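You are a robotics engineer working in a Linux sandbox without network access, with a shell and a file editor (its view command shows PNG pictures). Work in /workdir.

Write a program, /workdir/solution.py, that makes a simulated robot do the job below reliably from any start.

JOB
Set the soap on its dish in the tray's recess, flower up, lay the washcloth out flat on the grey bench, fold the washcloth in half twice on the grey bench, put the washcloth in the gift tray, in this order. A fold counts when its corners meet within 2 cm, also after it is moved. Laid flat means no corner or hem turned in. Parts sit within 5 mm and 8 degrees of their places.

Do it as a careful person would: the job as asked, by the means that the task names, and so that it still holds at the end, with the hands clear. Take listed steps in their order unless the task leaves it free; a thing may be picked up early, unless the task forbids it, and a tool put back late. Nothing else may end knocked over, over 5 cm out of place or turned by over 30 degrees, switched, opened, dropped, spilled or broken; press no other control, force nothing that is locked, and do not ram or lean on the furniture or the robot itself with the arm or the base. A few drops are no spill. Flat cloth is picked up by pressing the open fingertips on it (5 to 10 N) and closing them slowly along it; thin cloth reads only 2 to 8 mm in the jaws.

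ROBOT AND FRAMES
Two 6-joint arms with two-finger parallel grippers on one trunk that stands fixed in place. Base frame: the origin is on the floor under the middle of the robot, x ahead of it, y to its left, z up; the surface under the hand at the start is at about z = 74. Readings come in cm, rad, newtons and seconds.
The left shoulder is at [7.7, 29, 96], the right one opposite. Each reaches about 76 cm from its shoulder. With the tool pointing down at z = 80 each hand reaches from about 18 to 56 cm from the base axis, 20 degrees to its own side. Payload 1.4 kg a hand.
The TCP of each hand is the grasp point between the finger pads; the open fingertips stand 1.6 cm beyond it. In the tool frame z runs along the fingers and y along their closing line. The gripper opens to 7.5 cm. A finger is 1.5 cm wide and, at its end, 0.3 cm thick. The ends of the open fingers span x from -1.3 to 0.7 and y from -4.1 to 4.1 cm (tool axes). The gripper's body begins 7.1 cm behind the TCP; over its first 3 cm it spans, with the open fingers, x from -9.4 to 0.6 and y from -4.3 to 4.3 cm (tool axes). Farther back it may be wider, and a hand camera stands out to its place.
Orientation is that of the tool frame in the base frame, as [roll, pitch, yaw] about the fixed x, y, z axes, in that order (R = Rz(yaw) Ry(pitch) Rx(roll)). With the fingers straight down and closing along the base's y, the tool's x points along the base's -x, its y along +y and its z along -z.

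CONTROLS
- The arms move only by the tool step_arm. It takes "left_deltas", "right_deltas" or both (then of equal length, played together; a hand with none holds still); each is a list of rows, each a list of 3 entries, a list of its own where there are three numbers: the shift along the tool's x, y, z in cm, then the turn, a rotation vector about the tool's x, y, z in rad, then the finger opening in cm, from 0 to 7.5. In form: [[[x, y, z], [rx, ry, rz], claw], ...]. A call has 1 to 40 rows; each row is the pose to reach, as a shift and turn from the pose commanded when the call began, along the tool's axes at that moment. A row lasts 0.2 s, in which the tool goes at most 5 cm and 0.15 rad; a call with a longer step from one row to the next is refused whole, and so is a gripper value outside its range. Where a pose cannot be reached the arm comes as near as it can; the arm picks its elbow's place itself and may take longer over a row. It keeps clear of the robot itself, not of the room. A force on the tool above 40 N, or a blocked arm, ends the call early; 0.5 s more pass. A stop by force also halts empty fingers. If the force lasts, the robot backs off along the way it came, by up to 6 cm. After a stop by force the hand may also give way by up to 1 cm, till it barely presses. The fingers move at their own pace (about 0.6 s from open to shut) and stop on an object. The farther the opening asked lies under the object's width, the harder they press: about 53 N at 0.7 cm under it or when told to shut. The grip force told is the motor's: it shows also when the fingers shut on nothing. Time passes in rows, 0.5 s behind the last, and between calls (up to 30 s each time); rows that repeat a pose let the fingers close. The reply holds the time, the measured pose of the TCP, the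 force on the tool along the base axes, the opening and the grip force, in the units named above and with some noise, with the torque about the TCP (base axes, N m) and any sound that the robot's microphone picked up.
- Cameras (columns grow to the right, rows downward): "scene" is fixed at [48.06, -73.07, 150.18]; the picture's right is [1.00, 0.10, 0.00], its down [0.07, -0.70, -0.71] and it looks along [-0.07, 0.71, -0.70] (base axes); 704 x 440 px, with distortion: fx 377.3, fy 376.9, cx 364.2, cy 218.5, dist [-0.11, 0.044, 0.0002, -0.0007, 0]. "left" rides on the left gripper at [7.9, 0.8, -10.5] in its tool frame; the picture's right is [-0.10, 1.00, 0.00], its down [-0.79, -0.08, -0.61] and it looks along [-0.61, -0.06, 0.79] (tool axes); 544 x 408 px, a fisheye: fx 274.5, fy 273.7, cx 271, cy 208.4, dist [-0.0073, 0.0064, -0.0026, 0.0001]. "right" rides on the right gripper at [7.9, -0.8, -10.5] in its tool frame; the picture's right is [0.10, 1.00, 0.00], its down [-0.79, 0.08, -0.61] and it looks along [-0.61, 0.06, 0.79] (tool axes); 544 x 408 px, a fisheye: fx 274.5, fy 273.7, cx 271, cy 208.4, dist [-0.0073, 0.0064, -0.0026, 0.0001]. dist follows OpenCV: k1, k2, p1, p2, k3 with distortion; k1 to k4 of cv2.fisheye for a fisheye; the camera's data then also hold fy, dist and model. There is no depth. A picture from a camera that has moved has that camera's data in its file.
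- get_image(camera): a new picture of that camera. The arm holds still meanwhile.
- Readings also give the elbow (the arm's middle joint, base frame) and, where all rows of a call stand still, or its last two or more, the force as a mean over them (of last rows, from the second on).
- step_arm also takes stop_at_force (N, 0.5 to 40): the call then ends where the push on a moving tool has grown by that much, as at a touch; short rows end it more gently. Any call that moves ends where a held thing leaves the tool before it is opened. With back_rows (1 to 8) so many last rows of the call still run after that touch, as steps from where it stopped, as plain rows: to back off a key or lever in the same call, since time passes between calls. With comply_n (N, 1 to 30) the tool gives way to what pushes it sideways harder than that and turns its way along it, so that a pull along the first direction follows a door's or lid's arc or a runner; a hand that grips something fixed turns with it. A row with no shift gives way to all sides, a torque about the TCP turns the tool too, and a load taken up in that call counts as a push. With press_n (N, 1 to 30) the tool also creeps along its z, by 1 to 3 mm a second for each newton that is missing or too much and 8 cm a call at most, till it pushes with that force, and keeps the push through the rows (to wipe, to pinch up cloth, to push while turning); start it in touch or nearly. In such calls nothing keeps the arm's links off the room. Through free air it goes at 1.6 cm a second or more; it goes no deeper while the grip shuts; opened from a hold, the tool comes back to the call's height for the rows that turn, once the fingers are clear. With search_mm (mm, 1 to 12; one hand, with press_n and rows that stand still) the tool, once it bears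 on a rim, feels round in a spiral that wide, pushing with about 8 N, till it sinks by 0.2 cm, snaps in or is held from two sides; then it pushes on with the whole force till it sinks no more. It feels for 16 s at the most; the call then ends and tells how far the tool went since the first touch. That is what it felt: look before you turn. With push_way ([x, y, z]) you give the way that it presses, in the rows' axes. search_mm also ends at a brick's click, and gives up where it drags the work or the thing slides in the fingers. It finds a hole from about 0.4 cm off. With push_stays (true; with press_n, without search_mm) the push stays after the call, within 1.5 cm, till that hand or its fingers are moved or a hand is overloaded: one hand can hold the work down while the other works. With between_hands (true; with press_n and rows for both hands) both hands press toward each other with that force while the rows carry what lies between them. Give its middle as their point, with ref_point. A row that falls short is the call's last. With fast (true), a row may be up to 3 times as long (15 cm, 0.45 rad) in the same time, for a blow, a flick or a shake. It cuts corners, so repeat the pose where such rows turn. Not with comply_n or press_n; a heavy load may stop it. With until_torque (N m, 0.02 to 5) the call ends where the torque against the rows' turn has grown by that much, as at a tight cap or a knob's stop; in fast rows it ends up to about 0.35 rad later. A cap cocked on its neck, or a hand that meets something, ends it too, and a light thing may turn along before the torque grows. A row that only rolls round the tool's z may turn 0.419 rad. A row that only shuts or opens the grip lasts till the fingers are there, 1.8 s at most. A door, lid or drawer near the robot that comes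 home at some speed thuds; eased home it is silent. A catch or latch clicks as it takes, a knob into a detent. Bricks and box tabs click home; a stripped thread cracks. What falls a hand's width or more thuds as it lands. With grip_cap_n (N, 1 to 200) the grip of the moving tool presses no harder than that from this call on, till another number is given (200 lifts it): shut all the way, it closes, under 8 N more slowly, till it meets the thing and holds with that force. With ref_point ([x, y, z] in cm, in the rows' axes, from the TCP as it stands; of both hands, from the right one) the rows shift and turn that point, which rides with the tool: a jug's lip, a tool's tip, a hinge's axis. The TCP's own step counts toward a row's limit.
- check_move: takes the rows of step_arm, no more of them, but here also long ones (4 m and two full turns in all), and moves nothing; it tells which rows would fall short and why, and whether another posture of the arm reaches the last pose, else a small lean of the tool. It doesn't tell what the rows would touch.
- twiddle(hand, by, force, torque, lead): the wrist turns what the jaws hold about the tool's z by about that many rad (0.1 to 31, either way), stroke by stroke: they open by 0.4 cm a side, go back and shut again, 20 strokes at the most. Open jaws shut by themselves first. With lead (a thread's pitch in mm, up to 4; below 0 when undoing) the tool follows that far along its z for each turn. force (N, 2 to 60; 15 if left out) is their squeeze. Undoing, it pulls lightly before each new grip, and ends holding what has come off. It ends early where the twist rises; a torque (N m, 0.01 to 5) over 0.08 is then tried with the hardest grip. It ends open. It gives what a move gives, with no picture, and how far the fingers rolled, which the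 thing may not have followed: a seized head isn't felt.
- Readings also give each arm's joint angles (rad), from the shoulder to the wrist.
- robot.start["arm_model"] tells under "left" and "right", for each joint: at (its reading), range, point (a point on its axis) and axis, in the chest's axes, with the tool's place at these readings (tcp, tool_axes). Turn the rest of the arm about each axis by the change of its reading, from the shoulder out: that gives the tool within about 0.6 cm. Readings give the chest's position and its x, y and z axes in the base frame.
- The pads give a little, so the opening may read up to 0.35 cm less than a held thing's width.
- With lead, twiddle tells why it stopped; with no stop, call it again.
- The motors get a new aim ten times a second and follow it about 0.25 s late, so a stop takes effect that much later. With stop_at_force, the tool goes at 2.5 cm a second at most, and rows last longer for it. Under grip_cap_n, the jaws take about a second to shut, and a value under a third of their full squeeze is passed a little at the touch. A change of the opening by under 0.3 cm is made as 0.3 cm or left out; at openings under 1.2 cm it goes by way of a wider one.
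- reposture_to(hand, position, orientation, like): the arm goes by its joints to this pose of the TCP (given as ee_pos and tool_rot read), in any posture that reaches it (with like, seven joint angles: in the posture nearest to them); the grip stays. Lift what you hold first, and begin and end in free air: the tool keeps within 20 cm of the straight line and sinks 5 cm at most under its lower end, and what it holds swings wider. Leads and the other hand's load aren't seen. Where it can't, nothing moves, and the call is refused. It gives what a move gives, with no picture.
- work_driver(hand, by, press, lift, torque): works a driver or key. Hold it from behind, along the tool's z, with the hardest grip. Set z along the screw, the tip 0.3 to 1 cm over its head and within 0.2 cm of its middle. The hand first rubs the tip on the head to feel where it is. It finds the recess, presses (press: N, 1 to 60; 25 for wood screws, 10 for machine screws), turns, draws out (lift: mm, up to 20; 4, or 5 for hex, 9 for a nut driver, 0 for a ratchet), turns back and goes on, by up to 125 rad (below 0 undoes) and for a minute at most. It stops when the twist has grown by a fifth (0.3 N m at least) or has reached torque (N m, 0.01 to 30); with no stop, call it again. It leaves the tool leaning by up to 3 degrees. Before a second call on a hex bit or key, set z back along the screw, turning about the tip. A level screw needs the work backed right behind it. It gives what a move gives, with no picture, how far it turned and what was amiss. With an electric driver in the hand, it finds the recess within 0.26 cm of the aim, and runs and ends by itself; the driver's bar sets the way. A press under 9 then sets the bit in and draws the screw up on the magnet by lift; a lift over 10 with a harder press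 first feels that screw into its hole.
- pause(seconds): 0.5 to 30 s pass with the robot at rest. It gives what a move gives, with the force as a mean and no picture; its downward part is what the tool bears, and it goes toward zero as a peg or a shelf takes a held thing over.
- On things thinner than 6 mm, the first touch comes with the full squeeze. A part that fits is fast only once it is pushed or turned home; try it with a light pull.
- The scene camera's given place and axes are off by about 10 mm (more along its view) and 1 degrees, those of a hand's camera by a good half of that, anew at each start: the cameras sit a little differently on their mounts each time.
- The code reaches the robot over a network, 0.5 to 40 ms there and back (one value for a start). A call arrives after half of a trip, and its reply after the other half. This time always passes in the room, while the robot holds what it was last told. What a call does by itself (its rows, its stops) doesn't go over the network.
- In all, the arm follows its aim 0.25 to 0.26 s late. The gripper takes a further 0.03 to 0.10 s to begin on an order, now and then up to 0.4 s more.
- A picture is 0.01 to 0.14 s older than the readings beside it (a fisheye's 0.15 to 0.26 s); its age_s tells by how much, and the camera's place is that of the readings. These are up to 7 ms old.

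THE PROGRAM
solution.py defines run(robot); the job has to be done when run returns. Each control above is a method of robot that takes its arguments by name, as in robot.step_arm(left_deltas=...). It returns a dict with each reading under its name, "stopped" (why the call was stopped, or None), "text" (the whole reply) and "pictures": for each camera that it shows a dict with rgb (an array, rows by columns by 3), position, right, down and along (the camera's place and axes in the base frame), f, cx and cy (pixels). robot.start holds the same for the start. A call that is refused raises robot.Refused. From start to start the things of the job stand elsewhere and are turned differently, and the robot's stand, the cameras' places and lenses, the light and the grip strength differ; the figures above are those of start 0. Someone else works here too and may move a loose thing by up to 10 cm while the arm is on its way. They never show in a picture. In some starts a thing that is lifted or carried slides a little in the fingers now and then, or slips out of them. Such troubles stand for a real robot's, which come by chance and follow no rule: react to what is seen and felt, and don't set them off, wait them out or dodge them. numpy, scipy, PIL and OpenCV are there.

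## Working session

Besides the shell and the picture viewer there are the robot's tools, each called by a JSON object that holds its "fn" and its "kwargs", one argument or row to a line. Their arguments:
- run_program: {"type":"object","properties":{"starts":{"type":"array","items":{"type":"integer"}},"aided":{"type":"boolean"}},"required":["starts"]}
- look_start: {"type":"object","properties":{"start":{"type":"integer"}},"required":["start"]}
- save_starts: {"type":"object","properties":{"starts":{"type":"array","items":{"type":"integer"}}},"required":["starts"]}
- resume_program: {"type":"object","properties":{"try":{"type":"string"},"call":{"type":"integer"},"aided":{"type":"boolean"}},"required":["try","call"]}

Start 0 reads:
time_s: 0.0
left_ee_pos: [30.45, 14.04, 98.34]
left_tool_rot: [-3.141, 0.005, 3.136]
left_contact_force: [-0.5, 0.2, -0.4]
left_moment: [-0.03, -0.01, 0.0]
left_finger_gap: 7.5
left_finger_force: 0.1
left_joint angles: [0.506, 0.215, 0.0, 1.573, 1.349, 1.573, 0.501]
left_elbow: [12.71, 26.3, 121.8]
right_ee_pos: [31.14, -12.05, 96.46]
right_tool_rot: [-3.136, 0.0, -3.136]
right_contact_force: [-0.5, -0.1, 0.4]
right_moment: [-0.02, 0.01, 0.01]
right_finger_gap: 7.5
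right_finger_force: 0.0
right_joint angles: [0.548, 0.286, 0.0, 1.559, 1.3, 1.574, 0.543]
right_elbow: [14.0, -25.1, 121.29]
chest position: [-0.0, -0.0, 96.0]
chest axes: [[1.0, -0.0004, 0.0], [0.0004, 1.0, 0.0], [0.0, 0.0, 1.0]]
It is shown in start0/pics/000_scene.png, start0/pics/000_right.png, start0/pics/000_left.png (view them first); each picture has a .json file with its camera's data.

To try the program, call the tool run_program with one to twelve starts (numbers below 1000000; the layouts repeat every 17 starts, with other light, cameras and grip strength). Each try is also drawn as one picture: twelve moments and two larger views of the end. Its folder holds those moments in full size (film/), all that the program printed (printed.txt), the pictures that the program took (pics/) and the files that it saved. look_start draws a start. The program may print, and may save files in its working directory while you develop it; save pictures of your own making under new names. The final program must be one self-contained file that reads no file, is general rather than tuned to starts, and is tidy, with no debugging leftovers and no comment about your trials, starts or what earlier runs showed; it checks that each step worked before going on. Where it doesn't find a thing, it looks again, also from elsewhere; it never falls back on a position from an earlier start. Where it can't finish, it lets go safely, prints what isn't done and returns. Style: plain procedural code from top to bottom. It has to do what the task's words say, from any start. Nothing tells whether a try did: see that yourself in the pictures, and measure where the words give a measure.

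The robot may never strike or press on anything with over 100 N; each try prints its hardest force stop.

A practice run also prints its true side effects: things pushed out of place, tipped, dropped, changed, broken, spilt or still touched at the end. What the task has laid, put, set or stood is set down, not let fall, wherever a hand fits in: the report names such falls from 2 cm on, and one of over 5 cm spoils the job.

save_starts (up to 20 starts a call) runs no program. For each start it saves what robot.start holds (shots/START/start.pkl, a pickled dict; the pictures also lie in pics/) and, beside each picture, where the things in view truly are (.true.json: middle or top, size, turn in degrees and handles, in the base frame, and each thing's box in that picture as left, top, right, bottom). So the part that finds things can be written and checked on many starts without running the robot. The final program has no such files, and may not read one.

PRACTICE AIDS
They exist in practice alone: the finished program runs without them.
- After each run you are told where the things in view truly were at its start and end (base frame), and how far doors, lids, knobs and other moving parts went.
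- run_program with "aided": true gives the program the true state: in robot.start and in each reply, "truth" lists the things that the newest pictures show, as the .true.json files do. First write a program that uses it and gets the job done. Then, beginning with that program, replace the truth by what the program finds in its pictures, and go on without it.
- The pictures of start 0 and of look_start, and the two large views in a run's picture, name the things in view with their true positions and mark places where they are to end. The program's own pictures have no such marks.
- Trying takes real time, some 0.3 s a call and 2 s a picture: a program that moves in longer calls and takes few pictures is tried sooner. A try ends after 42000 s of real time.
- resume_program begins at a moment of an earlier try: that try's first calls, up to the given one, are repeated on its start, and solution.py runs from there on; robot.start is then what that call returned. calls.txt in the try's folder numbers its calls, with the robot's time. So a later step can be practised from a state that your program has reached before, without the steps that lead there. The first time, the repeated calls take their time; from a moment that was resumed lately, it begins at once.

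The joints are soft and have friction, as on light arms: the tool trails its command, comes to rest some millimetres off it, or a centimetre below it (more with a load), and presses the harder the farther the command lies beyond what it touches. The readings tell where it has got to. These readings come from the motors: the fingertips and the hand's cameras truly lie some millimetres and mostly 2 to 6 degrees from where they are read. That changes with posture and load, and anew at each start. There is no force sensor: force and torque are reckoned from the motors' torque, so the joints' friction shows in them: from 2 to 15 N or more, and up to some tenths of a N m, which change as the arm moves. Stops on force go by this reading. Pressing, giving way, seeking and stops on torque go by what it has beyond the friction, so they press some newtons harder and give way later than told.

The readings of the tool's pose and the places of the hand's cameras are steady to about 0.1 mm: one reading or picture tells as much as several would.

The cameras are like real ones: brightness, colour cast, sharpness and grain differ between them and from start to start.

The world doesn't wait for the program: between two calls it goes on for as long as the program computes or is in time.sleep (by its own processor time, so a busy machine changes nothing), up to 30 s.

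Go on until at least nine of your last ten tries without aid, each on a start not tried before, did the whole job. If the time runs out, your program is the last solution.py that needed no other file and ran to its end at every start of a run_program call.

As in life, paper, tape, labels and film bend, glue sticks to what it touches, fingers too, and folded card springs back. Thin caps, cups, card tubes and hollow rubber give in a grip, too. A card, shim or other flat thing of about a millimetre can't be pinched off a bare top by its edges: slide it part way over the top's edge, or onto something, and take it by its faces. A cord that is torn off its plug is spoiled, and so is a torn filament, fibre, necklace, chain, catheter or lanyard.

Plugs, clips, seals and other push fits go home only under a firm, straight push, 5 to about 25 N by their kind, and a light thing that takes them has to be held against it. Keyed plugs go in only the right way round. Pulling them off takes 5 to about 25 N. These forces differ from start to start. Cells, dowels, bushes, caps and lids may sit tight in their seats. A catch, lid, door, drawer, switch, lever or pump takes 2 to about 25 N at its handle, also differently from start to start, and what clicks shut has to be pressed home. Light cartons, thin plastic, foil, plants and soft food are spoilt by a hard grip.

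```bash
cd /workdir; ls -laR . | head -50; cat start0/pics/*.json; nproc; python3 -V; python3 -c "import cv2, scipy, numpy; print(cv2.__version__, scipy.__version__, numpy.__version__)"; pip list 2>/dev/null
```

```text
.:
total 16
drwxr-xr-x  4 agent agent 4096 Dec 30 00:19 .
drwxr-xr-x 22 root  root  4096 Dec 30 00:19 ..
drwxr-xr-x  2 agent agent 4096 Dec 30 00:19 pics
drwxr-xr-x  3 agent agent 4096 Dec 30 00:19 start0

./pics:
total 8
drwxr-xr-x 2 agent agent 4096 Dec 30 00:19 .
drwxr-xr-x 4 agent agent 4096 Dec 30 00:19 ..

./start0:
total 12
drwxr-xr-x 3 agent agent 4096 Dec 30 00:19 .
drwxr-xr-x 4 agent agent 4096 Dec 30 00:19 ..
drwxr-xr-x 2 agent agent 4096 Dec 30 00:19 pics

./start0/pics:
total 948
drwxr-xr-x 2 agent agent   4096 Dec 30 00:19 .
drwxr-xr-x 3 agent agent   4096 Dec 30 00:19 ..
-rw-r--r-- 1 agent agent    272 Jan  1  1970 000_left.json
-rw-r--r-- 1 agent agent 289100 Jan  1  1970 000_left.png
-rw-r--r-- 1 agent agent    275 Jan  1  1970 000_right.json
-rw-r--r-- 1 agent agent 266054 Jan  1  1970 000_right.png
-rw-r--r-- 1 agent agent    270 Jan  1  1970 000_scene.json
-rw-r--r-- 1 agent agent 392910 Jan  1  1970 000_scene.png
{"position": [22.5, 15.0, 108.74], "right": [0.1041, 0.9946, 0.0007], "down": [0.7833, -0.0824, 0.6162], "along": [0.6129, -0.0636, -0.7876], "f": 274.5, "cx": 271.0, "cy": 208.4, "fy": 273.7, "dist": [-0.0073, 0.0064, -0.0026, 0.0001], "model": "fisheye", "age_s": 0.199}{"position": [23.26, -12.78, 106.93], "right": [-0.1016, 0.9948, -0.0035], "down": [0.7871, 0.0826, 0.6113], "along": [0.6084, 0.0593, -0.7913], "f": 274.5, "cx": 271.0, "cy": 208.4, "fy": 273.7, "dist": [-0.0073, 0.0064, -0.0026, 0.0001], "model": "fisheye", "age_s": 0.185}{"position": [48.06, -73.07, 150.18], "right": [0.9954, 0.0958, 0.0], "down": [0.0676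, -0.7018, -0.7092], "along": [-0.068, 0.7059, -0.705], "f": 377.3, "cx": 364.2, "cy": 218.5, "fy": 376.9, "dist": [-0.11, 0.044, 0.0002, -0.0007, 0], "model": "radial", "age_s": 0.072}2
Python 3.13.15
4.12.0 1.16.1 2.3.5
```

View /workdir/start0/pics/000_scene.png

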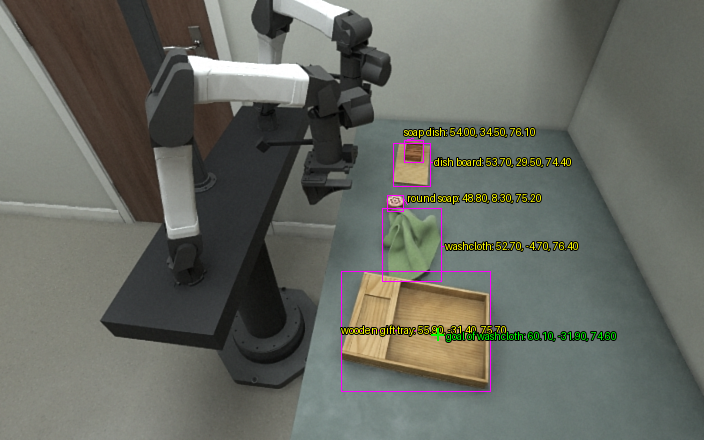

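View /workdir/start0/pics/000_right.png

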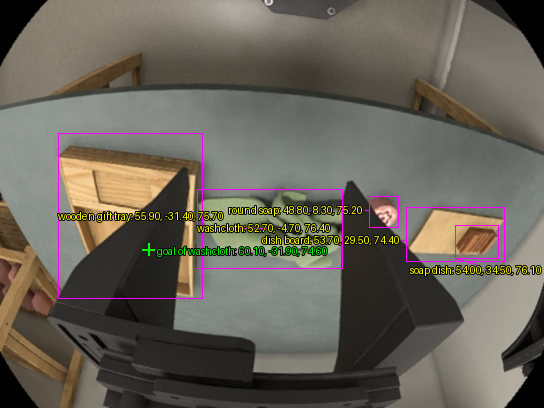

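View /workdir/start0/pics/000_left.png

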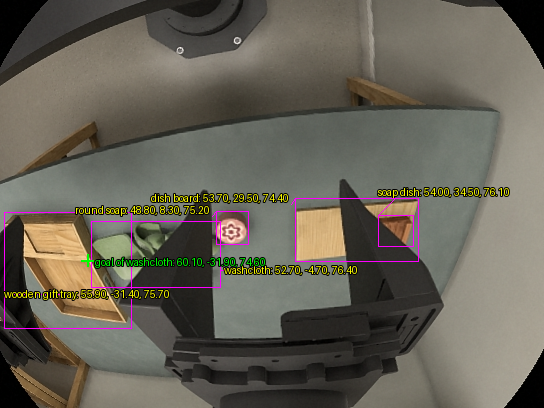

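{"fn": "save_starts", "kwargs": {
  "starts": [0,1,2,3,4,5,6,7,8,9,10,11,12,13,14,15,16]
}}

```text
shots/0: start.pkl, pics/000_scene.true.json, pics/000_right.true.json, pics/000_left.true.json
shots/1: start.pkl, pics/000_scene.true.json, pics/000_right.true.json, pics/000_left.true.json
shots/2: start.pkl, pics/000_scene.true.json, pics/000_right.true.json, pics/000_left.true.json
shots/3: start.pkl, pics/000_scene.true.json, pics/000_right.true.json, pics/000_left.true.json
shots/4: start.pkl, pics/000_scene.true.json, pics/000_right.true.json, pics/000_left.true.json
shots/5: start.pkl, pics/000_scene.true.json, pics/000_right.true.json, pics/000_left.true.json
shots/6: start.pkl, pics/000_scene.true.json, pics/000_right.true.json, pics/000_left.true.json
shots/7: start.pkl, pics/000_scene.true.json, pics/000_right.true.json, pics/000_left.true.json
shots/8: start.pkl, pics/000_scene.true.json, pics/000_right.true.json, pics/000_left.true.json
shots/9: start.pkl, pics/000_scene.true.json, pics/000_right.true.json, pics/000_left.true.json
shots/10: start.pkl, pics/000_scene.true.json, pics/000_right.true.json, pics/000_left.true.json
shots/11: start.pkl, pics/000_scene.true.json, pics/000_right.true.json, pics/000_left.true.json
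shots/12: start.pkl, pics/000_scene.true.json, pics/000_right.true.json, pics/000_left.true.json
shots/13: start.pkl, pics/000_scene.true.json, pics/000_right.true.json, pics/000_left.true.json
shots/14: start.pkl, pics/000_scene.true.json, pics/000_right.true.json, pics/000_left.true.json
shots/15: start.pkl, pics/000_scene.true.json, pics/000_right.true.json, pics/000_left.true.json
shots/16: start.pkl, pics/000_scene.true.json, pics/000_right.true.json, pics/000_left.true.json
```

{"fn": "look_start", "kwargs": {
  "start": 1
}}

```text
time_s: 0.0
left_ee_pos: [26.52, 45.32, 102.28]
left_tool_rot: [3.133, 0.0, -3.138]
left_contact_force: [-0.1, 0.0, 0.0]
left_moment: [0.02, 0.0, -0.01]
left_finger_gap: 7.5
left_finger_force: 0.1
left_joint angles: [-0.548, 0.086, 0.0, 1.567, 1.485, 1.58, -0.545]
left_elbow: [9.58, 32.21, 122.3]
right_ee_pos: [30.89, -12.62, 96.48]
right_tool_rot: [3.135, 0.002, -3.138]
right_contact_force: [-0.7, -1.2, 0.0]
right_moment: [-0.02, -0.02, -0.03]
right_finger_gap: 7.5
right_finger_force: 0.1
right_joint angles: [0.532, 0.26, 0.0, 1.592, 1.286, 1.566, 0.529]
right_elbow: [13.51, -25.59, 121.5]
chest position: [-0.0, -0.03, 96.01]
chest axes: [[1.0, -0.0004, 0.0], [0.0004, 1.0, 0.0], [0.0, 0.0, 1.0]]
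pictures: runs/002_start1/pics/000_scene.png, runs/002_start1/pics/000_right.png, runs/002_start1/pics/000_left.png
```

```bash
cd /workdir; ls shots/0 shots/0/pics; cat shots/0/pics/000_scene.true.json; echo; python3 -c "
import pickle
d=pickle.load(open('shots/0/start.pkl','rb'))
for k,v in d.items():
    if k=='pictures':
        for c,p in v.items(): print(c,{a:(b if a!='rgb' else b.shape) for a,b in p.items()})
    else: print(k,':',v)
"
```

```text
shots/0:
pics
start.pkl

shots/0/pics:
000_left.json
000_left.png
000_left.true.json
000_right.json
000_right.png
000_right.true.json
000_scene.json
000_scene.png
000_scene.true.json
{"time_s": 0.0, "things": [{"name": "wooden gift tray", "centre": [55.9, -31.4, 75.7], "size": [29.6, 21.2, 3.4], "yaw": 173.0, "tilt": 0, "foot_top_z": [74.0, 77.4], "box": [341, 271, 490, 391]}, {"name": "soap dish", "centre": [54.0, 34.5, 76.1], "size": [5.6, 8.6, 2.5], "yaw": -3.0, "tilt": 0, "foot_top_z": [74.9, 77.4], "box": [404, 140, 423, 162]}, {"name": "round soap", "centre": [48.8, 8.3, 75.2], "size": [5.0, 5.0, 2.4], "yaw": -11.0, "tilt": 0, "foot_top_z": [74.0, 76.4], "box": [387, 195, 403, 211]}, {"name": "washcloth", "centre": [52.7, -4.7, 76.4], "corners": [[57.0, -16.8, 75.9], [60.1, 2.3, 76.5], [51.7, 5.4, 75.7], [49.0, -19.6, 75.3]], "top_z": 80.5, "own_corners": [[55.6, 1.1, 74.3], [46.8, -4.0, 74.3], [49.0, -19.6, 75.3], [58.9, 1.4, 74.3]], "lies_open": 0.31, "box": [382, 208, 441, 281]}, {"name": "grey bench", "top": [73.5, -3.5, 74.0], "size": [122.0, 80.0], "yaw": -90.0}, {"name": "gift tray", "top": [60.1, -31.9, 74.6], "size": [19.6, 19.6], "yaw": 173.0}, {"name": "dish board", "centre": [53.7, 29.5, 74.4], "size": [22.0, 11.0, 0.9], "yaw": -93.0, "tilt": 0, "foot_top_z": [74.0, 74.9], "box": [393, 143, 430, 186]}]}
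stopped : None
text : time_s: 0.0
left_ee_pos: [30.45, 14.04, 98.34]
left_tool_rot: [-3.141, 0.005, 3.136]
left_contact_force: [-0.5, 0.2, -0.4]
left_moment: [-0.03, -0.01, 0.0]
left_finger_gap: 7.5
left_finger_force: 0.1
left_joint angles: [0.506, 0.215, 0.0, 1.573, 1.349, 1.573, 0.501]
left_elbow: [12.71, 26.3, 121.8]
right_ee_pos: [31.14, -12.05, 96.46]
right_tool_rot: [-3.136, 0.0, -3.136]
right_contact_force: [-0.5, -0.1, 0.4]
right_moment: [-0.02, 0.01, 0.01]
right_finger_gap: 7.5
right_finger_force: 0.0
right_joint angles: [0.548, 0.286, 0.0, 1.559, 1.3, 1.574, 0.543]
right_elbow: [14.0, -25.1, 121.29]
chest position: [-0.0, -0.0, 96.0]
chest axes: [[1.0, -0.0004, 0.0], [0.0004, 1.0, 0.0], [0.0, 0.0, 1.0]]
time_s : 0.0
left_ee_pos : [30.45, 14.04, 98.34]
left_tool_rot : [-3.141, 0.005, 3.136]
left_contact_force : [-0.5, 0.2, -0.4]
left_moment : [-0.03, -0.01, 0.0]
left_finger_gap : 7.5
left_finger_force : 0.1
left_joint angles : [0.506, 0.215, 0.0, 1.573, 1.349, 1.573, 0.501]
left_elbow : [12.71, 26.3, 121.8]
right_ee_pos : [31.14, -12.05, 96.46]
right_tool_rot : [-3.136, 0.0, -3.136]
right_contact_force : [-0.5, -0.1, 0.4]
right_moment : [-0.02, 0.01, 0.01]
right_finger_gap : 7.5
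right_finger_force : 0.0
right_joint angles : [0.548, 0.286, 0.0, 1.559, 1.3, 1.574, 0.543]
right_elbow : [14.0, -25.1, 121.29]
chest position : [-0.0, -0.0, 96.0]
chest axes : [[1.0, -0.0004, 0.0], [0.0004, 1.0, 0.0], [0.0, 0.0, 1.0]]
scene {'position': array([ 48.06, -73.07, 150.18]), 'right': array([0.9954, 0.0958, 0.    ]), 'down': array([ 0.0676, -0.7018, -0.7092]), 'along': array([-0.068 ,  0.7059, -0.705 ]), 'f': 377.3, 'cx': 364.2, 'cy': 218.5, 'fy': 376.9, 'dist': array([-0.11  ,  0.044 ,  0.0002, -0.0007,  0.    ]), 'model': 'radial', 'age_s': 0.072, 'rgb': (440, 704, 3)}
right {'position': array([ 23.26, -12.78, 106.93]), 'right': array([-0.1016,  0.9948, -0.0035]), 'down': array([0.7871, 0.0826, 0.6113]), 'along': array([ 0.6084,  0.0593, -0.7913]), 'f': 274.5, 'cx': 271.0, 'cy': 208.4, 'fy': 273.7, 'dist': array([-0.0073,  0.0064, -0.0026,  0.0001]), 'model': 'fisheye', 'age_s': 0.185, 'rgb': (408, 544, 3)}
left {'position': array([ 22.5 ,  15.  , 108.74]), 'right': array([1.041e-01, 9.946e-01, 7.000e-04]), 'down': array([ 0.7833, -0.0824,  0.6162]), 'along': array([ 0.6129, -0.0636, -0.7876]), 'f': 274.5, 'cx': 271.0, 'cy': 208.4, 'fy': 273.7, 'dist': array([-0.0073,  0.0064, -0.0026,  0.0001]), 'model': 'fisheye', 'age_s': 0.199, 'rgb': (408, 544, 3)}
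arm_model : {'left': {'at': [0.50632, 0.21468, 0.0, 1.57202, 1.34949, 1.57289, 0.50091], 'range': [[-2.58309, 3.01942], [-1.53589, 2.05949], [0.0, 0.0], [0.03491, 3.05433], [-1.53589, 1.53589], [0.03491, 3.10669], [-2.05949, 2.05949]], 'point': [[6.0, 30.0, -4.09], [7.75, 29.03, 0.0], [7.75, 29.03, 0.0], [12.67, 26.3, 25.79], [34.72, 14.07, 26.41], [38.21, 12.14, 19.03], [34.78, 14.05, 15.48]], 'axis': [[0.0, 0.0, -1.0], [0.4849, 0.8746, 0.0], [0.0, 0.0, 0.0], [0.4849, 0.8746, 0.0], [0.4849, 0.8746, 0.0], [0.8745, -0.4849, 0.0055], [-0.0058, 0.0008, 1.0]], 'slides': [False, False, False, False, False, False, False], 'tcp': [30.45, 14.07, 2.35], 'tool_axes': [[-1.0, 0.0053, -0.0058], [0.0053, 1.0, -0.0007], [0.0058, -0.0008, -1.0]]}, 'right': {'at': [0.54838, 0.28554, 0.0, 1.55893, 1.29975, 1.57446, 0.5428], 'range': [[-2.58309, 3.01942], [-1.53589, 2.05949], [0.0, 0.0], [0.03491, 3.05433], [-1.53589, 1.53589], [0.03491, 3.10669], [-2.05949, 2.05949]], 'point': [[6.0, -30.0, -4.09], [7.71, -28.96, 0.0], [7.71, -28.96, 0.0], [14.05, -25.08, 25.33], [35.56, -11.93, 24.49], [38.92, -9.89, 17.08], [35.55, -11.96, 13.56]], 'axis': [[0.0, 0.0, 1.0], [-0.5214, 0.8533, 0.0], [0.0, 0.0, 0.0], [-0.5214, 0.8533, 0.0], [-0.5214, 0.8533, 0.0], [-0.8533, -0.5214, 0.0026], [-0.0003, -0.0045, -1.0]], 'slides': [False, False, False, False, False, False, False], 'tcp': [31.14, -12.05, 0.46], 'tool_axes': [[-1.0, -0.0057, 0.0003], [-0.0057, 1.0, -0.0045], [-0.0003, -0.0045, -1.0]]}}
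```

View /workdir/runs/002_start1/pics/000_scene.png

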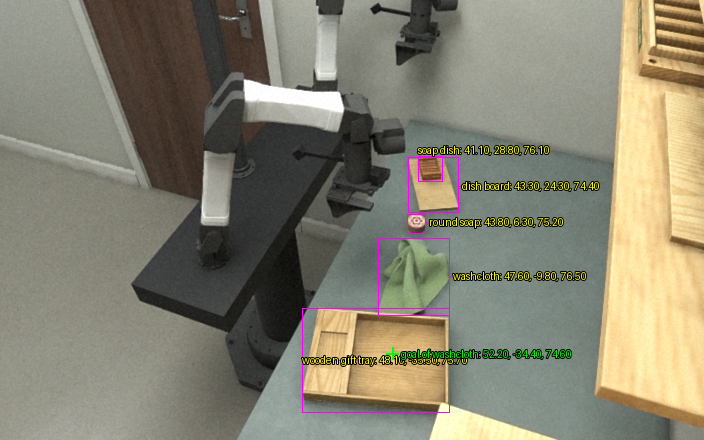

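```bash
cd /workdir; mkdir -p viz; cat > mont.py <<'E'
import pickle, numpy as np, cv2, json, sys
ims=[]
for s in range(17):
    d=pickle.load(open(f'shots/{s}/start.pkl','rb'))
    im=d['scene']['rgb'][:,:,::-1].copy()
    cv2.putText(im,str(s),(10,30),0,1,(0,255,255),2)
    ims.append(im)
    t=json.load(open(f'shots/{s}/pics/000_scene.true.json'))
    print('---',s, 'L',d['left_ee_pos'],'R',d['right_ee_pos'],'cam',d['scene']['position'],d['scene']['along'],d['scene']['f'], d['chest position'])
    for th in t['things']:
        print('   ',{k:v for k,v in th.items() if k not in('box','tilt')})
ims.append(np.zeros_like(ims[0]))
for k in range(3):
    a=ims[k*6:k*6+6]
    cv2.imwrite(f'viz/m{k}.png',np.vstack([np.hstack(a[0:2]),np.hstack(a[2:4]),np.hstack(a[4:6])]))
E
python3 mont.py
```

```text
Traceback (most recent call last):
  File "/workdir/mont.py", line 5, in <module>
    im=d['scene']['rgb'][:,:,::-1].copy()
       ~^^^^^^^^^
KeyError: 'scene'
```

View /workdir/viz/m0.png

```text
The path /workdir/viz/m0.png does not exist. Please provide a valid path.
```

View /workdir/viz/m1.png

```text
The path /workdir/viz/m1.png does not exist. Please provide a valid path.
```

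View /workdir/viz/m2.png

```text
The path /workdir/viz/m2.png does not exist. Please provide a valid path.
```

```bash
cd /workdir; sed -i "s/d\['scene'\]/d['pictures']['scene']/g" mont.py; python3 mont.py
```

```text
--- 0 L [30.45, 14.04, 98.34] R [31.14, -12.05, 96.46] cam [ 48.06 -73.07 150.18] [-0.068   0.7059 -0.705 ] 377.3 [-0.0, -0.0, 96.0]
    {'name': 'wooden gift tray', 'centre': [55.9, -31.4, 75.7], 'size': [29.6, 21.2, 3.4], 'yaw': 173.0, 'foot_top_z': [74.0, 77.4]}
    {'name': 'soap dish', 'centre': [54.0, 34.5, 76.1], 'size': [5.6, 8.6, 2.5], 'yaw': -3.0, 'foot_top_z': [74.9, 77.4]}
    {'name': 'round soap', 'centre': [48.8, 8.3, 75.2], 'size': [5.0, 5.0, 2.4], 'yaw': -11.0, 'foot_top_z': [74.0, 76.4]}
    {'name': 'washcloth', 'centre': [52.7, -4.7, 76.4], 'corners': [[57.0, -16.8, 75.9], [60.1, 2.3, 76.5], [51.7, 5.4, 75.7], [49.0, -19.6, 75.3]], 'top_z': 80.5, 'own_corners': [[55.6, 1.1, 74.3], [46.8, -4.0, 74.3], [49.0, -19.6, 75.3], [58.9, 1.4, 74.3]], 'lies_open': 0.31}
    {'name': 'grey bench', 'top': [73.5, -3.5, 74.0], 'size': [122.0, 80.0], 'yaw': -90.0}
    {'name': 'gift tray', 'top': [60.1, -31.9, 74.6], 'size': [19.6, 19.6], 'yaw': 173.0}
    {'name': 'dish board', 'centre': [53.7, 29.5, 74.4], 'size': [22.0, 11.0, 0.9], 'yaw': -93.0, 'foot_top_z': [74.0, 74.9]}
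--- 1 L [26.52, 45.32, 102.28] R [30.89, -12.62, 96.48] cam [ 67.28 -91.91 179.1 ] [-0.2415  0.6456 -0.7245] 544.7 [-0.0, -0.03, 96.01]
    {'name': 'wooden gift tray', 'centre': [48.1, -35.5, 75.7], 'size': [29.6, 21.2, 3.4], 'yaw': -165.0, 'foot_top_z': [74.0, 77.4]}
    {'name': 'soap dish', 'centre': [41.1, 28.8, 76.1], 'size': [5.6, 8.6, 2.5], 'yaw': 26.0, 'foot_top_z': [74.9, 77.4]}
    {'name': 'round soap', 'centre': [43.8, 6.3, 75.2], 'size': [5.0, 5.0, 2.4], 'yaw': -45.0, 'foot_top_z': [74.0, 76.4]}
    {'name': 'washcloth', 'centre': [47.6, -9.8, 76.5], 'corners': [[52.0, -21.8, 75.7], [54.4, -3.0, 75.1], [43.6, -2.3, 77.3], [44.0, -25.2, 74.3]], 'top_z': 80.7, 'own_corners': [[50.6, -3.9, 74.3], [41.8, -9.0, 74.3], [44.0, -25.2, 74.3], [53.5, -3.6, 74.3]], 'lies_open': 0.31}
    {'name': 'grey bench', 'top': [68.5, -8.5, 74.0], 'size': [122.0, 80.0], 'yaw': -90.0}
    {'name': 'gift tray', 'top': [52.2, -34.4, 74.6], 'size': [19.6, 19.6], 'yaw': -165.0}
    {'name': 'dish board', 'centre': [43.3, 24.3, 74.4], 'size': [22.0, 11.0, 0.9], 'yaw': -64.0, 'foot_top_z': [74.0, 74.9]}
--- 2 L [30.27, 13.99, 102.39] R [25.87, -8.36, 101.87] cam [ 51.59 -70.09 146.9 ] [-0.2647  0.6404 -0.7209] 485.2 [0.0, 0.01, 95.99]
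    {'name': 'wooden gift tray', 'centre': [38.8, -30.9, 75.7], 'size': [29.6, 21.2, 3.4], 'yaw': -178.0, 'foot_top_z': [74.0, 77.4]}
    {'name': 'soap dish', 'centre': [24.8, 25.7, 75.2], 'size': [5.6, 8.6, 2.5], 'yaw': 171.0, 'foot_top_z': [74.0, 76.5]}
    {'name': 'round soap', 'centre': [33.9, 10.5, 75.2], 'size': [5.0, 5.0, 2.4], 'yaw': 24.0, 'foot_top_z': [74.0, 76.4]}
    {'name': 'washcloth', 'centre': [37.7, -4.8, 76.4], 'corners': [[42.0, -16.8, 75.7], [44.8, 2.3, 76.6], [36.8, 5.4, 75.8], [34.0, -20.1, 74.3]], 'top_z': 80.5, 'own_corners': [[40.6, 1.1, 74.3], [31.8, -4.0, 74.3], [34.0, -20.1, 74.3], [43.7, 1.4, 74.3]], 'lies_open': 0.31}
    {'name': 'grey bench', 'top': [58.5, -3.5, 74.0], 'size': [122.0, 80.0], 'yaw': -90.0}
    {'name': 'gift tray', 'top': [43.0, -30.7, 74.6], 'size': [19.6, 19.6], 'yaw': -178.0}
    {'name': 'dish board', 'centre': [37.6, 27.9, 74.4], 'size': [22.0, 11.0, 0.9], 'yaw': -90.0, 'foot_top_z': [74.0, 74.9]}
--- 3 L [24.63, 48.09, 96.45] R [25.92, -8.39, 99.62] cam [ 64.85 -89.78 177.84] [-0.2407  0.6427 -0.7274] 520.8 [0.02, -0.0, 96.01]
    {'name': 'wooden gift tray', 'centre': [47.1, -32.5, 75.7], 'size': [29.6, 21.2, 3.4], 'yaw': 165.0, 'foot_top_z': [74.0, 77.4]}
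    {'name': 'soap dish', 'centre': [45.6, 32.5, 76.1], 'size': [5.6, 8.6, 2.5], 'yaw': -3.0, 'foot_top_z': [74.9, 77.4]}
    {'name': 'round soap', 'centre': [30.7, 21.0, 75.2], 'size': [5.0, 5.0, 2.4], 'yaw': -85.0, 'foot_top_z': [74.0, 76.4]}
    {'name': 'washcloth', 'centre': [42.7, -4.7, 76.4], 'corners': [[47.0, -16.7, 75.7], [50.0, 2.6, 76.5], [41.7, 5.4, 75.6], [39.1, -19.0, 75.8]], 'top_z': 80.5, 'own_corners': [[45.6, 1.1, 74.3], [36.8, -4.0, 74.3], [39.1, -19.0, 75.8], [48.8, 1.6, 74.3]], 'lies_open': 0.31}
    {'name': 'grey bench', 'top': [63.5, -3.5, 74.0], 'size': [122.0, 80.0], 'yaw': -90.0}
    {'name': 'gift tray', 'top': [51.2, -33.6, 74.6], 'size': [19.6, 19.6], 'yaw': 165.0}
    {'name': 'dish board', 'centre': [45.3, 27.5, 74.4], 'size': [22.0, 11.0, 0.9], 'yaw': -93.0, 'foot_top_z': [74.0, 74.9]}
--- 4 L [34.11, 19.58, 96.49] R [26.78, -5.35, 96.43] cam [ 62.3  -51.67 159.85] [-0.2792  0.5574 -0.7819] 403.8 [-0.0, -0.01, 96.0]
    {'name': 'wooden gift tray', 'centre': [47.8, -22.1, 75.7], 'size': [29.6, 21.2, 3.4], 'yaw': 168.0, 'foot_top_z': [74.0, 77.4]}
    {'name': 'soap dish', 'centre': [34.8, 17.0, 75.2], 'size': [5.6, 8.6, 2.5], 'yaw': 14.0, 'foot_top_z': [74.0, 76.5]}
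    {'name': 'round soap', 'centre': [57.7, 13.0, 75.2], 'size': [5.0, 5.0, 2.4], 'yaw': -32.0, 'foot_top_z': [74.0, 76.4]}
    {'name': 'washcloth', 'centre': [47.7, 5.2, 76.4], 'corners': [[52.0, -6.7, 75.7], [54.6, 12.3, 76.7], [46.9, 15.3, 75.9], [44.1, -10.1, 74.3]], 'top_z': 80.5, 'own_corners': [[50.6, 11.1, 74.3], [41.8, 6.0, 74.3], [44.1, -10.1, 74.3], [53.6, 11.4, 74.3]], 'lies_open': 0.31}
    {'name': 'grey bench', 'top': [68.5, 6.5, 74.0], 'size': [122.0, 80.0], 'yaw': -90.0}
    {'name': 'gift tray', 'top': [51.9, -23.0, 74.6], 'size': [19.6, 19.6], 'yaw': 168.0}
    {'name': 'dish board', 'centre': [49.6, 40.5, 74.4], 'size': [22.0, 11.0, 0.9], 'yaw': -87.0, 'foot_top_z': [74.0, 74.9]}
--- 5 L [30.59, 13.68, 96.47] R [32.48, -8.24, 96.46] cam [ 75.84 -58.67 152.91] [-0.4118  0.576  -0.7062] 444.3 [-0.01, 0.01, 96.01]
    {'name': 'wooden gift tray', 'centre': [47.5, -31.5, 75.7], 'size': [29.6, 21.2, 3.4], 'yaw': 180.0, 'foot_top_z': [74.0, 77.4]}
    {'name': 'soap dish', 'centre': [33.9, 2.8, 75.2], 'size': [5.6, 8.6, 2.5], 'yaw': -65.0, 'foot_top_z': [74.0, 76.5]}
    {'name': 'round soap', 'centre': [45.5, 14.5, 75.2], 'size': [5.0, 5.0, 2.4], 'yaw': 127.0, 'foot_top_z': [74.0, 76.4]}
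    {'name': 'washcloth', 'centre': [47.6, 0.2, 76.5], 'corners': [[52.0, -11.7, 75.7], [54.4, 7.0, 75.1], [43.6, 7.7, 77.3], [44.0, -15.2, 74.3]], 'top_z': 80.7, 'own_corners': [[50.6, 6.0, 74.3], [41.8, 1.0, 74.3], [44.0, -15.2, 74.3], [53.5, 6.4, 74.3]], 'lies_open': 0.31}
    {'name': 'grey bench', 'top': [68.5, 1.5, 74.0], 'size': [122.0, 80.0], 'yaw': -90.0}
    {'name': 'gift tray', 'top': [51.7, -31.5, 74.6], 'size': [19.6, 19.6], 'yaw': 180.0}
    {'name': 'dish board', 'centre': [43.2, 34.8, 74.4], 'size': [22.0, 11.0, 0.9], 'yaw': -84.0, 'foot_top_z': [74.0, 74.9]}
--- 6 L [31.85, 10.01, 96.44] R [23.42, -49.48, 99.86] cam [ 69.77 -74.34 152.39] [-0.2727  0.6399 -0.7184] 414.3 [-0.01, 0.03, 96.01]
    {'name': 'wooden gift tray', 'centre': [57.9, -40.1, 75.7], 'size': [29.6, 21.2, 3.4], 'yaw': -172.0, 'foot_top_z': [74.0, 77.4]}
    {'name': 'soap dish', 'centre': [40.2, 8.6, 75.2], 'size': [5.6, 8.6, 2.5], 'yaw': -4.0, 'foot_top_z': [74.0, 76.5]}
    {'name': 'round soap', 'centre': [40.2, -2.3, 75.2], 'size': [5.0, 5.0, 2.4], 'yaw': -119.0, 'foot_top_z': [74.0, 76.4]}
    {'name': 'washcloth', 'centre': [52.6, -14.8, 76.5], 'corners': [[57.0, -26.8, 75.7], [59.4, -8.0, 75.1], [48.6, -7.3, 77.3], [49.0, -30.2, 74.3]], 'top_z': 80.7, 'own_corners': [[55.6, -9.0, 74.3], [46.8, -14.0, 74.3], [49.0, -30.2, 74.3], [58.5, -8.6, 74.3]], 'lies_open': 0.31}
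    {'name': 'grey bench', 'top': [73.5, -13.5, 74.0], 'size': [122.0, 80.0], 'yaw': -90.0}
    {'name': 'gift tray', 'top': [62.1, -39.6, 74.6], 'size': [19.6, 19.6], 'yaw': -172.0}
    {'name': 'dish board', 'centre': [55.6, 19.5, 74.4], 'size': [22.0, 11.0, 0.9], 'yaw': -114.0, 'foot_top_z': [74.0, 74.9]}
--- 7 L [32.09, 23.18, 96.41] R [27.27, -1.08, 96.47] cam [ 50.42 -66.02 142.11] [-0.2459  0.6933 -0.6774] 461.8 [-0.0, -0.0, 96.01]
    {'name': 'wooden gift tray', 'centre': [42.2, -22.2, 75.7], 'size': [29.6, 21.2, 3.4], 'yaw': 174.0, 'foot_top_z': [74.0, 77.4]}
    {'name': 'soap dish', 'centre': [26.8, 30.0, 75.2], 'size': [5.6, 8.6, 2.5], 'yaw': 0.0, 'foot_top_z': [74.0, 76.5]}
    {'name': 'round soap', 'centre': [47.6, 16.7, 75.2], 'size': [5.0, 5.0, 2.4], 'yaw': -77.0, 'foot_top_z': [74.0, 76.4]}
    {'name': 'washcloth', 'centre': [37.6, 5.2, 76.5], 'corners': [[42.0, -6.7, 75.7], [44.4, 12.0, 75.1], [33.6, 12.7, 77.3], [34.0, -10.2, 74.3]], 'top_z': 80.7, 'own_corners': [[40.6, 11.1, 74.3], [31.8, 6.0, 74.3], [34.0, -10.2, 74.3], [43.5, 11.4, 74.3]], 'lies_open': 0.31}
    {'name': 'grey bench', 'top': [58.5, 6.5, 74.0], 'size': [122.0, 80.0], 'yaw': -90.0}
    {'name': 'gift tray', 'top': [46.4, -22.6, 74.6], 'size': [19.6, 19.6], 'yaw': 174.0}
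    {'name': 'dish board', 'centre': [40.7, 37.0, 74.4], 'size': [22.0, 11.0, 0.9], 'yaw': -77.0, 'foot_top_z': [74.0, 74.9]}
--- 8 L [27.16, 4.06, 96.43] R [34.89, -18.49, 96.44] cam [ 67.71 -66.82 161.74] [-0.2777  0.5386 -0.7955] 406.4 [0.0, -0.01, 96.01]
    {'name': 'wooden gift tray', 'centre': [53.7, -40.6, 75.7], 'size': [29.6, 21.2, 3.4], 'yaw': -158.0, 'foot_top_z': [74.0, 77.4]}
    {'name': 'soap dish', 'centre': [63.4, -11.6, 75.2], 'size': [5.6, 8.6, 2.5], 'yaw': -41.0, 'foot_top_z': [74.0, 76.5]}
    {'name': 'round soap', 'centre': [36.4, 17.1, 75.2], 'size': [5.0, 5.0, 2.4], 'yaw': 96.0, 'foot_top_z': [74.0, 76.4]}
    {'name': 'washcloth', 'centre': [47.6, -14.8, 76.5], 'corners': [[52.0, -26.7, 75.7], [54.4, -8.0, 75.1], [43.6, -7.3, 77.3], [44.0, -30.2, 74.3]], 'top_z': 80.7, 'own_corners': [[50.6, -9.0, 74.3], [41.8, -14.0, 74.3], [44.0, -30.2, 74.3], [53.5, -8.6, 74.3]], 'lies_open': 0.31}
    {'name': 'grey bench', 'top': [68.5, -13.5, 74.0], 'size': [122.0, 80.0], 'yaw': -90.0}
    {'name': 'gift tray', 'top': [57.6, -39.1, 74.6], 'size': [19.6, 19.6], 'yaw': -158.0}
    {'name': 'dish board', 'centre': [50.9, 17.8, 74.4], 'size': [22.0, 11.0, 0.9], 'yaw': -72.0, 'foot_top_z': [74.0, 74.9]}
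--- 9 L [31.0, 12.42, 96.44] R [26.64, -6.31, 101.35] cam [ 37.28 -84.92 138.17] [-0.0652  0.7937 -0.6048] 420.3 [-0.0, 0.0, 95.99]
    {'name': 'wooden gift tray', 'centre': [42.6, -36.1, 75.7], 'size': [29.6, 21.2, 3.4], 'yaw': 179.0, 'foot_top_z': [74.0, 77.4]}
    {'name': 'soap dish', 'centre': [43.1, 32.7, 76.1], 'size': [5.6, 8.6, 2.5], 'yaw': 10.0, 'foot_top_z': [74.9, 77.4]}
    {'name': 'round soap', 'centre': [27.8, 26.9, 75.2], 'size': [5.0, 5.0, 2.4], 'yaw': 105.0, 'foot_top_z': [74.0, 76.4]}
    {'name': 'washcloth', 'centre': [42.6, -4.8, 76.5], 'corners': [[47.0, -16.7, 75.7], [49.4, 2.0, 75.1], [38.6, 2.7, 77.3], [39.0, -20.2, 74.3]], 'top_z': 80.7, 'own_corners': [[45.6, 1.1, 74.3], [36.8, -4.0, 74.3], [39.0, -20.2, 74.3], [48.5, 1.4, 74.3]], 'lies_open': 0.31}
    {'name': 'grey bench', 'top': [63.5, -3.5, 74.0], 'size': [122.0, 80.0], 'yaw': -90.0}
    {'name': 'gift tray', 'top': [46.8, -36.1, 74.6], 'size': [19.6, 19.6], 'yaw': 179.0}
    {'name': 'dish board', 'centre': [44.0, 27.7, 74.4], 'size': [22.0, 11.0, 0.9], 'yaw': -80.0, 'foot_top_z': [74.0, 74.9]}
--- 10 L [23.31, 49.7, 96.38] R [26.9, -4.76, 99.14] cam [ 62.74 -56.02 155.37] [-0.3481  0.5526 -0.7572] 400.9 [-0.0, -0.02, 96.01]
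    {'name': 'wooden gift tray', 'centre': [42.6, -30.0, 75.7], 'size': [29.6, 21.2, 3.4], 'yaw': 178.0, 'foot_top_z': [74.0, 77.4]}
    {'name': 'soap dish', 'centre': [46.1, 39.8, 76.1], 'size': [5.6, 8.6, 2.5], 'yaw': -8.0, 'foot_top_z': [74.9, 77.4]}
    {'name': 'round soap', 'centre': [29.7, 14.3, 75.2], 'size': [5.0, 5.0, 2.4], 'yaw': -60.0, 'foot_top_z': [74.0, 76.4]}
    {'name': 'washcloth', 'centre': [42.6, 0.2, 76.5], 'corners': [[47.0, -11.7, 75.7], [49.4, 7.0, 75.1], [38.6, 7.7, 77.3], [39.0, -15.2, 74.3]], 'top_z': 80.7, 'own_corners': [[45.6, 6.1, 74.3], [36.8, 1.0, 74.3], [39.0, -15.2, 74.3], [48.5, 6.4, 74.3]], 'lies_open': 0.31}
    {'name': 'grey bench', 'top': [63.5, 1.5, 74.0], 'size': [122.0, 80.0], 'yaw': -90.0}
    {'name': 'gift tray', 'top': [46.8, -30.2, 74.6], 'size': [19.6, 19.6], 'yaw': 178.0}
    {'name': 'dish board', 'centre': [45.4, 34.9, 74.4], 'size': [22.0, 11.0, 0.9], 'yaw': -98.0, 'foot_top_z': [74.0, 74.9]}
--- 11 L [26.79, 5.3, 96.47] R [32.06, -23.15, 96.43] cam [ 65.89 -68.7  155.14] [-0.3212  0.5933 -0.7381] 433.4 [0.02, -0.0, 96.01]
    {'name': 'wooden gift tray', 'centre': [47.2, -40.0, 75.7], 'size': [29.6, 21.2, 3.4], 'yaw': -173.0, 'foot_top_z': [74.0, 77.4]}
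    {'name': 'soap dish', 'centre': [44.2, 22.0, 76.1], 'size': [5.6, 8.6, 2.5], 'yaw': -21.0, 'foot_top_z': [74.9, 77.4]}
    {'name': 'round soap', 'centre': [58.6, 6.1, 75.2], 'size': [5.0, 5.0, 2.4], 'yaw': -20.0, 'foot_top_z': [74.0, 76.4]}
    {'name': 'washcloth', 'centre': [42.7, -14.8, 76.4], 'corners': [[46.9, -26.8, 75.7], [49.8, -7.7, 76.6], [41.8, -4.6, 75.9], [39.0, -30.1, 74.3]], 'top_z': 80.5, 'own_corners': [[45.6, -8.9, 74.3], [36.8, -14.0, 74.3], [39.0, -30.1, 74.3], [48.7, -8.6, 74.3]], 'lies_open': 0.31}
    {'name': 'grey bench', 'top': [63.5, -13.5, 74.0], 'size': [122.0, 80.0], 'yaw': -90.0}
    {'name': 'gift tray', 'top': [51.4, -39.5, 74.6], 'size': [19.6, 19.6], 'yaw': -173.0}
    {'name': 'dish board', 'centre': [42.4, 17.3, 74.4], 'size': [22.0, 11.0, 0.9], 'yaw': -111.0, 'foot_top_z': [74.0, 74.9]}
--- 12 L [25.02, 47.41, 96.42] R [27.1, -44.93, 98.55] cam [ 63.21 -76.15 142.07] [-0.2065  0.7604 -0.6157] 409.4 [0.0, 0.0, 96.01]
    {'name': 'wooden gift tray', 'centre': [52.8, -29.3, 75.7], 'size': [29.6, 21.2, 3.4], 'yaw': 175.0, 'foot_top_z': [74.0, 77.4]}
    {'name': 'soap dish', 'centre': [41.0, 24.6, 75.2], 'size': [5.6, 8.6, 2.5], 'yaw': 29.0, 'foot_top_z': [74.0, 76.5]}
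    {'name': 'round soap', 'centre': [55.2, -9.3, 75.2], 'size': [5.0, 5.0, 2.4], 'yaw': -111.0, 'foot_top_z': [74.0, 76.4]}
    {'name': 'washcloth', 'centre': [52.5, 0.2, 76.4], 'corners': [[53.1, -14.3, 74.9], [61.9, 6.5, 74.4], [51.7, 10.4, 75.4], [48.8, -15.3, 74.3]], 'top_z': 80.4, 'own_corners': [[55.6, 6.0, 74.3], [46.8, 1.0, 74.3], [48.8, -15.3, 74.3], [61.9, 6.5, 74.4]], 'lies_open': 0.32}
    {'name': 'grey bench', 'top': [73.5, 1.5, 74.0], 'size': [122.0, 80.0], 'yaw': -90.0}
    {'name': 'gift tray', 'top': [57.0, -29.7, 74.6], 'size': [19.6, 19.6], 'yaw': 175.0}
    {'name': 'dish board', 'centre': [55.6, 36.2, 74.4], 'size': [22.0, 11.0, 0.9], 'yaw': -78.0, 'foot_top_z': [74.0, 74.9]}
--- 13 L [26.67, 45.91, 96.5] R [30.68, -13.02, 96.47] cam [ 73.36 -87.08 176.98] [-0.3133  0.6264 -0.7138] 544.7 [-0.01, 0.0, 95.98]
    {'name': 'wooden gift tray', 'centre': [47.0, -36.0, 75.7], 'size': [29.6, 21.2, 3.4], 'yaw': -174.0, 'foot_top_z': [74.0, 77.4]}
    {'name': 'soap dish', 'centre': [45.1, 31.4, 76.1], 'size': [5.6, 8.6, 2.5], 'yaw': -5.0, 'foot_top_z': [74.9, 77.4]}
    {'name': 'round soap', 'centre': [43.1, 7.5, 75.2], 'size': [5.0, 5.0, 2.4], 'yaw': -98.0, 'foot_top_z': [74.0, 76.4]}
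    {'name': 'washcloth', 'centre': [42.6, -9.8, 76.5], 'corners': [[47.0, -21.7, 75.7], [49.4, -3.0, 75.1], [38.6, -2.3, 77.3], [39.0, -25.2, 74.3]], 'top_z': 80.7, 'own_corners': [[45.6, -3.9, 74.3], [36.8, -9.0, 74.3], [39.0, -25.2, 74.3], [48.5, -3.6, 74.3]], 'lies_open': 0.31}
    {'name': 'grey bench', 'top': [63.5, -8.5, 74.0], 'size': [122.0, 80.0], 'yaw': -90.0}
    {'name': 'gift tray', 'top': [51.2, -35.5, 74.6], 'size': [19.6, 19.6], 'yaw': -174.0}
    {'name': 'dish board', 'centre': [44.7, 26.5, 74.4], 'size': [22.0, 11.0, 0.9], 'yaw': -95.0, 'foot_top_z': [74.0, 74.9]}
--- 14 L [31.38, 11.0, 96.48] R [24.48, -48.39, 99.01] cam [ 56.01 -66.9  159.24] [-0.1801  0.5977 -0.7812] 379.0 [0.01, 0.0, 96.01]
    {'name': 'wooden gift tray', 'centre': [50.7, -36.1, 75.7], 'size': [29.6, 21.2, 3.4], 'yaw': -172.0, 'foot_top_z': [74.0, 77.4]}
    {'name': 'soap dish', 'centre': [63.9, 6.8, 75.2], 'size': [5.6, 8.6, 2.5], 'yaw': -166.0, 'foot_top_z': [74.0, 76.5]}
    {'name': 'round soap', 'centre': [34.2, -3.4, 75.2], 'size': [5.0, 5.0, 2.4], 'yaw': -62.0, 'foot_top_z': [74.0, 76.4]}
    {'name': 'washcloth', 'centre': [47.6, -9.8, 76.5], 'corners': [[52.0, -21.8, 75.7], [54.4, -3.0, 75.1], [43.6, -2.3, 77.3], [44.0, -25.2, 74.3]], 'top_z': 80.7, 'own_corners': [[50.6, -3.9, 74.3], [41.8, -9.0, 74.3], [44.0, -25.2, 74.3], [53.5, -3.6, 74.3]], 'lies_open': 0.31}
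    {'name': 'grey bench', 'top': [68.5, -8.5, 74.0], 'size': [122.0, 80.0], 'yaw': -90.0}
    {'name': 'gift tray', 'top': [54.9, -35.5, 74.6], 'size': [19.6, 19.6], 'yaw': -172.0}
    {'name': 'dish board', 'centre': [47.6, 24.5, 74.4], 'size': [22.0, 11.0, 0.9], 'yaw': -71.0, 'foot_top_z': [74.0, 74.9]}
--- 15 L [30.15, 14.34, 96.46] R [30.5, -13.61, 98.68] cam [ 62.64 -55.91 162.84] [-0.2918  0.5128 -0.8074] 380.3 [-0.0, 0.03, 96.0]
    {'name': 'wooden gift tray', 'centre': [47.9, -33.1, 75.7], 'size': [29.6, 21.2, 3.4], 'yaw': 169.0, 'foot_top_z': [74.0, 77.4]}
    {'name': 'soap dish', 'centre': [47.6, 32.2, 76.1], 'size': [5.6, 8.6, 2.5], 'yaw': -29.0, 'foot_top_z': [74.9, 77.4]}
    {'name': 'round soap', 'centre': [58.5, -4.0, 75.2], 'size': [5.0, 5.0, 2.4], 'yaw': 144.0, 'foot_top_z': [74.0, 76.4]}
    {'name': 'washcloth', 'centre': [42.6, -4.8, 76.5], 'corners': [[47.0, -16.7, 75.7], [49.4, 2.0, 75.1], [38.6, 2.7, 77.3], [39.0, -20.2, 74.3]], 'top_z': 80.7, 'own_corners': [[45.6, 1.1, 74.3], [36.8, -4.0, 74.3], [39.0, -20.2, 74.3], [48.5, 1.4, 74.3]], 'lies_open': 0.31}
    {'name': 'grey bench', 'top': [63.5, -3.5, 74.0], 'size': [122.0, 80.0], 'yaw': -90.0}
    {'name': 'gift tray', 'top': [52.0, -33.9, 74.6], 'size': [19.6, 19.6], 'yaw': 169.0}
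    {'name': 'dish board', 'centre': [45.2, 27.9, 74.4], 'size': [22.0, 11.0, 0.9], 'yaw': -119.0, 'foot_top_z': [74.0, 74.9]}
--- 16 L [32.12, 23.16, 96.43] R [32.3, -8.9, 96.47] cam [ 70.64 -60.06 145.8 ] [-0.3982  0.6229 -0.6734] 411.9 [0.02, 0.02, 96.0]
    {'name': 'wooden gift tray', 'centre': [49.0, -26.7, 75.7], 'size': [29.6, 21.2, 3.4], 'yaw': -179.0, 'foot_top_z': [74.0, 77.4]}
    {'name': 'soap dish', 'centre': [28.9, 25.5, 75.2], 'size': [5.6, 8.6, 2.5], 'yaw': 97.0, 'foot_top_z': [74.0, 76.5]}
    {'name': 'round soap', 'centre': [37.6, 16.2, 75.2], 'size': [5.0, 5.0, 2.4], 'yaw': 106.0, 'foot_top_z': [74.0, 76.4]}
    {'name': 'washcloth', 'centre': [42.6, 0.2, 76.5], 'corners': [[47.0, -11.7, 75.7], [49.4, 7.0, 75.1], [38.6, 7.7, 77.3], [39.0, -15.2, 74.3]], 'top_z': 80.7, 'own_corners': [[45.6, 6.1, 74.3], [36.8, 1.0, 74.3], [39.0, -15.2, 74.3], [48.5, 6.4, 74.3]], 'lies_open': 0.31}
    {'name': 'grey bench', 'top': [63.5, 1.5, 74.0], 'size': [122.0, 80.0], 'yaw': -90.0}
    {'name': 'gift tray', 'top': [53.2, -26.6, 74.6], 'size': [19.6, 19.6], 'yaw': -179.0}
    {'name': 'dish board', 'centre': [44.6, 32.7, 74.4], 'size': [22.0, 11.0, 0.9], 'yaw': -100.0, 'foot_top_z': [74.0, 74.9]}
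```

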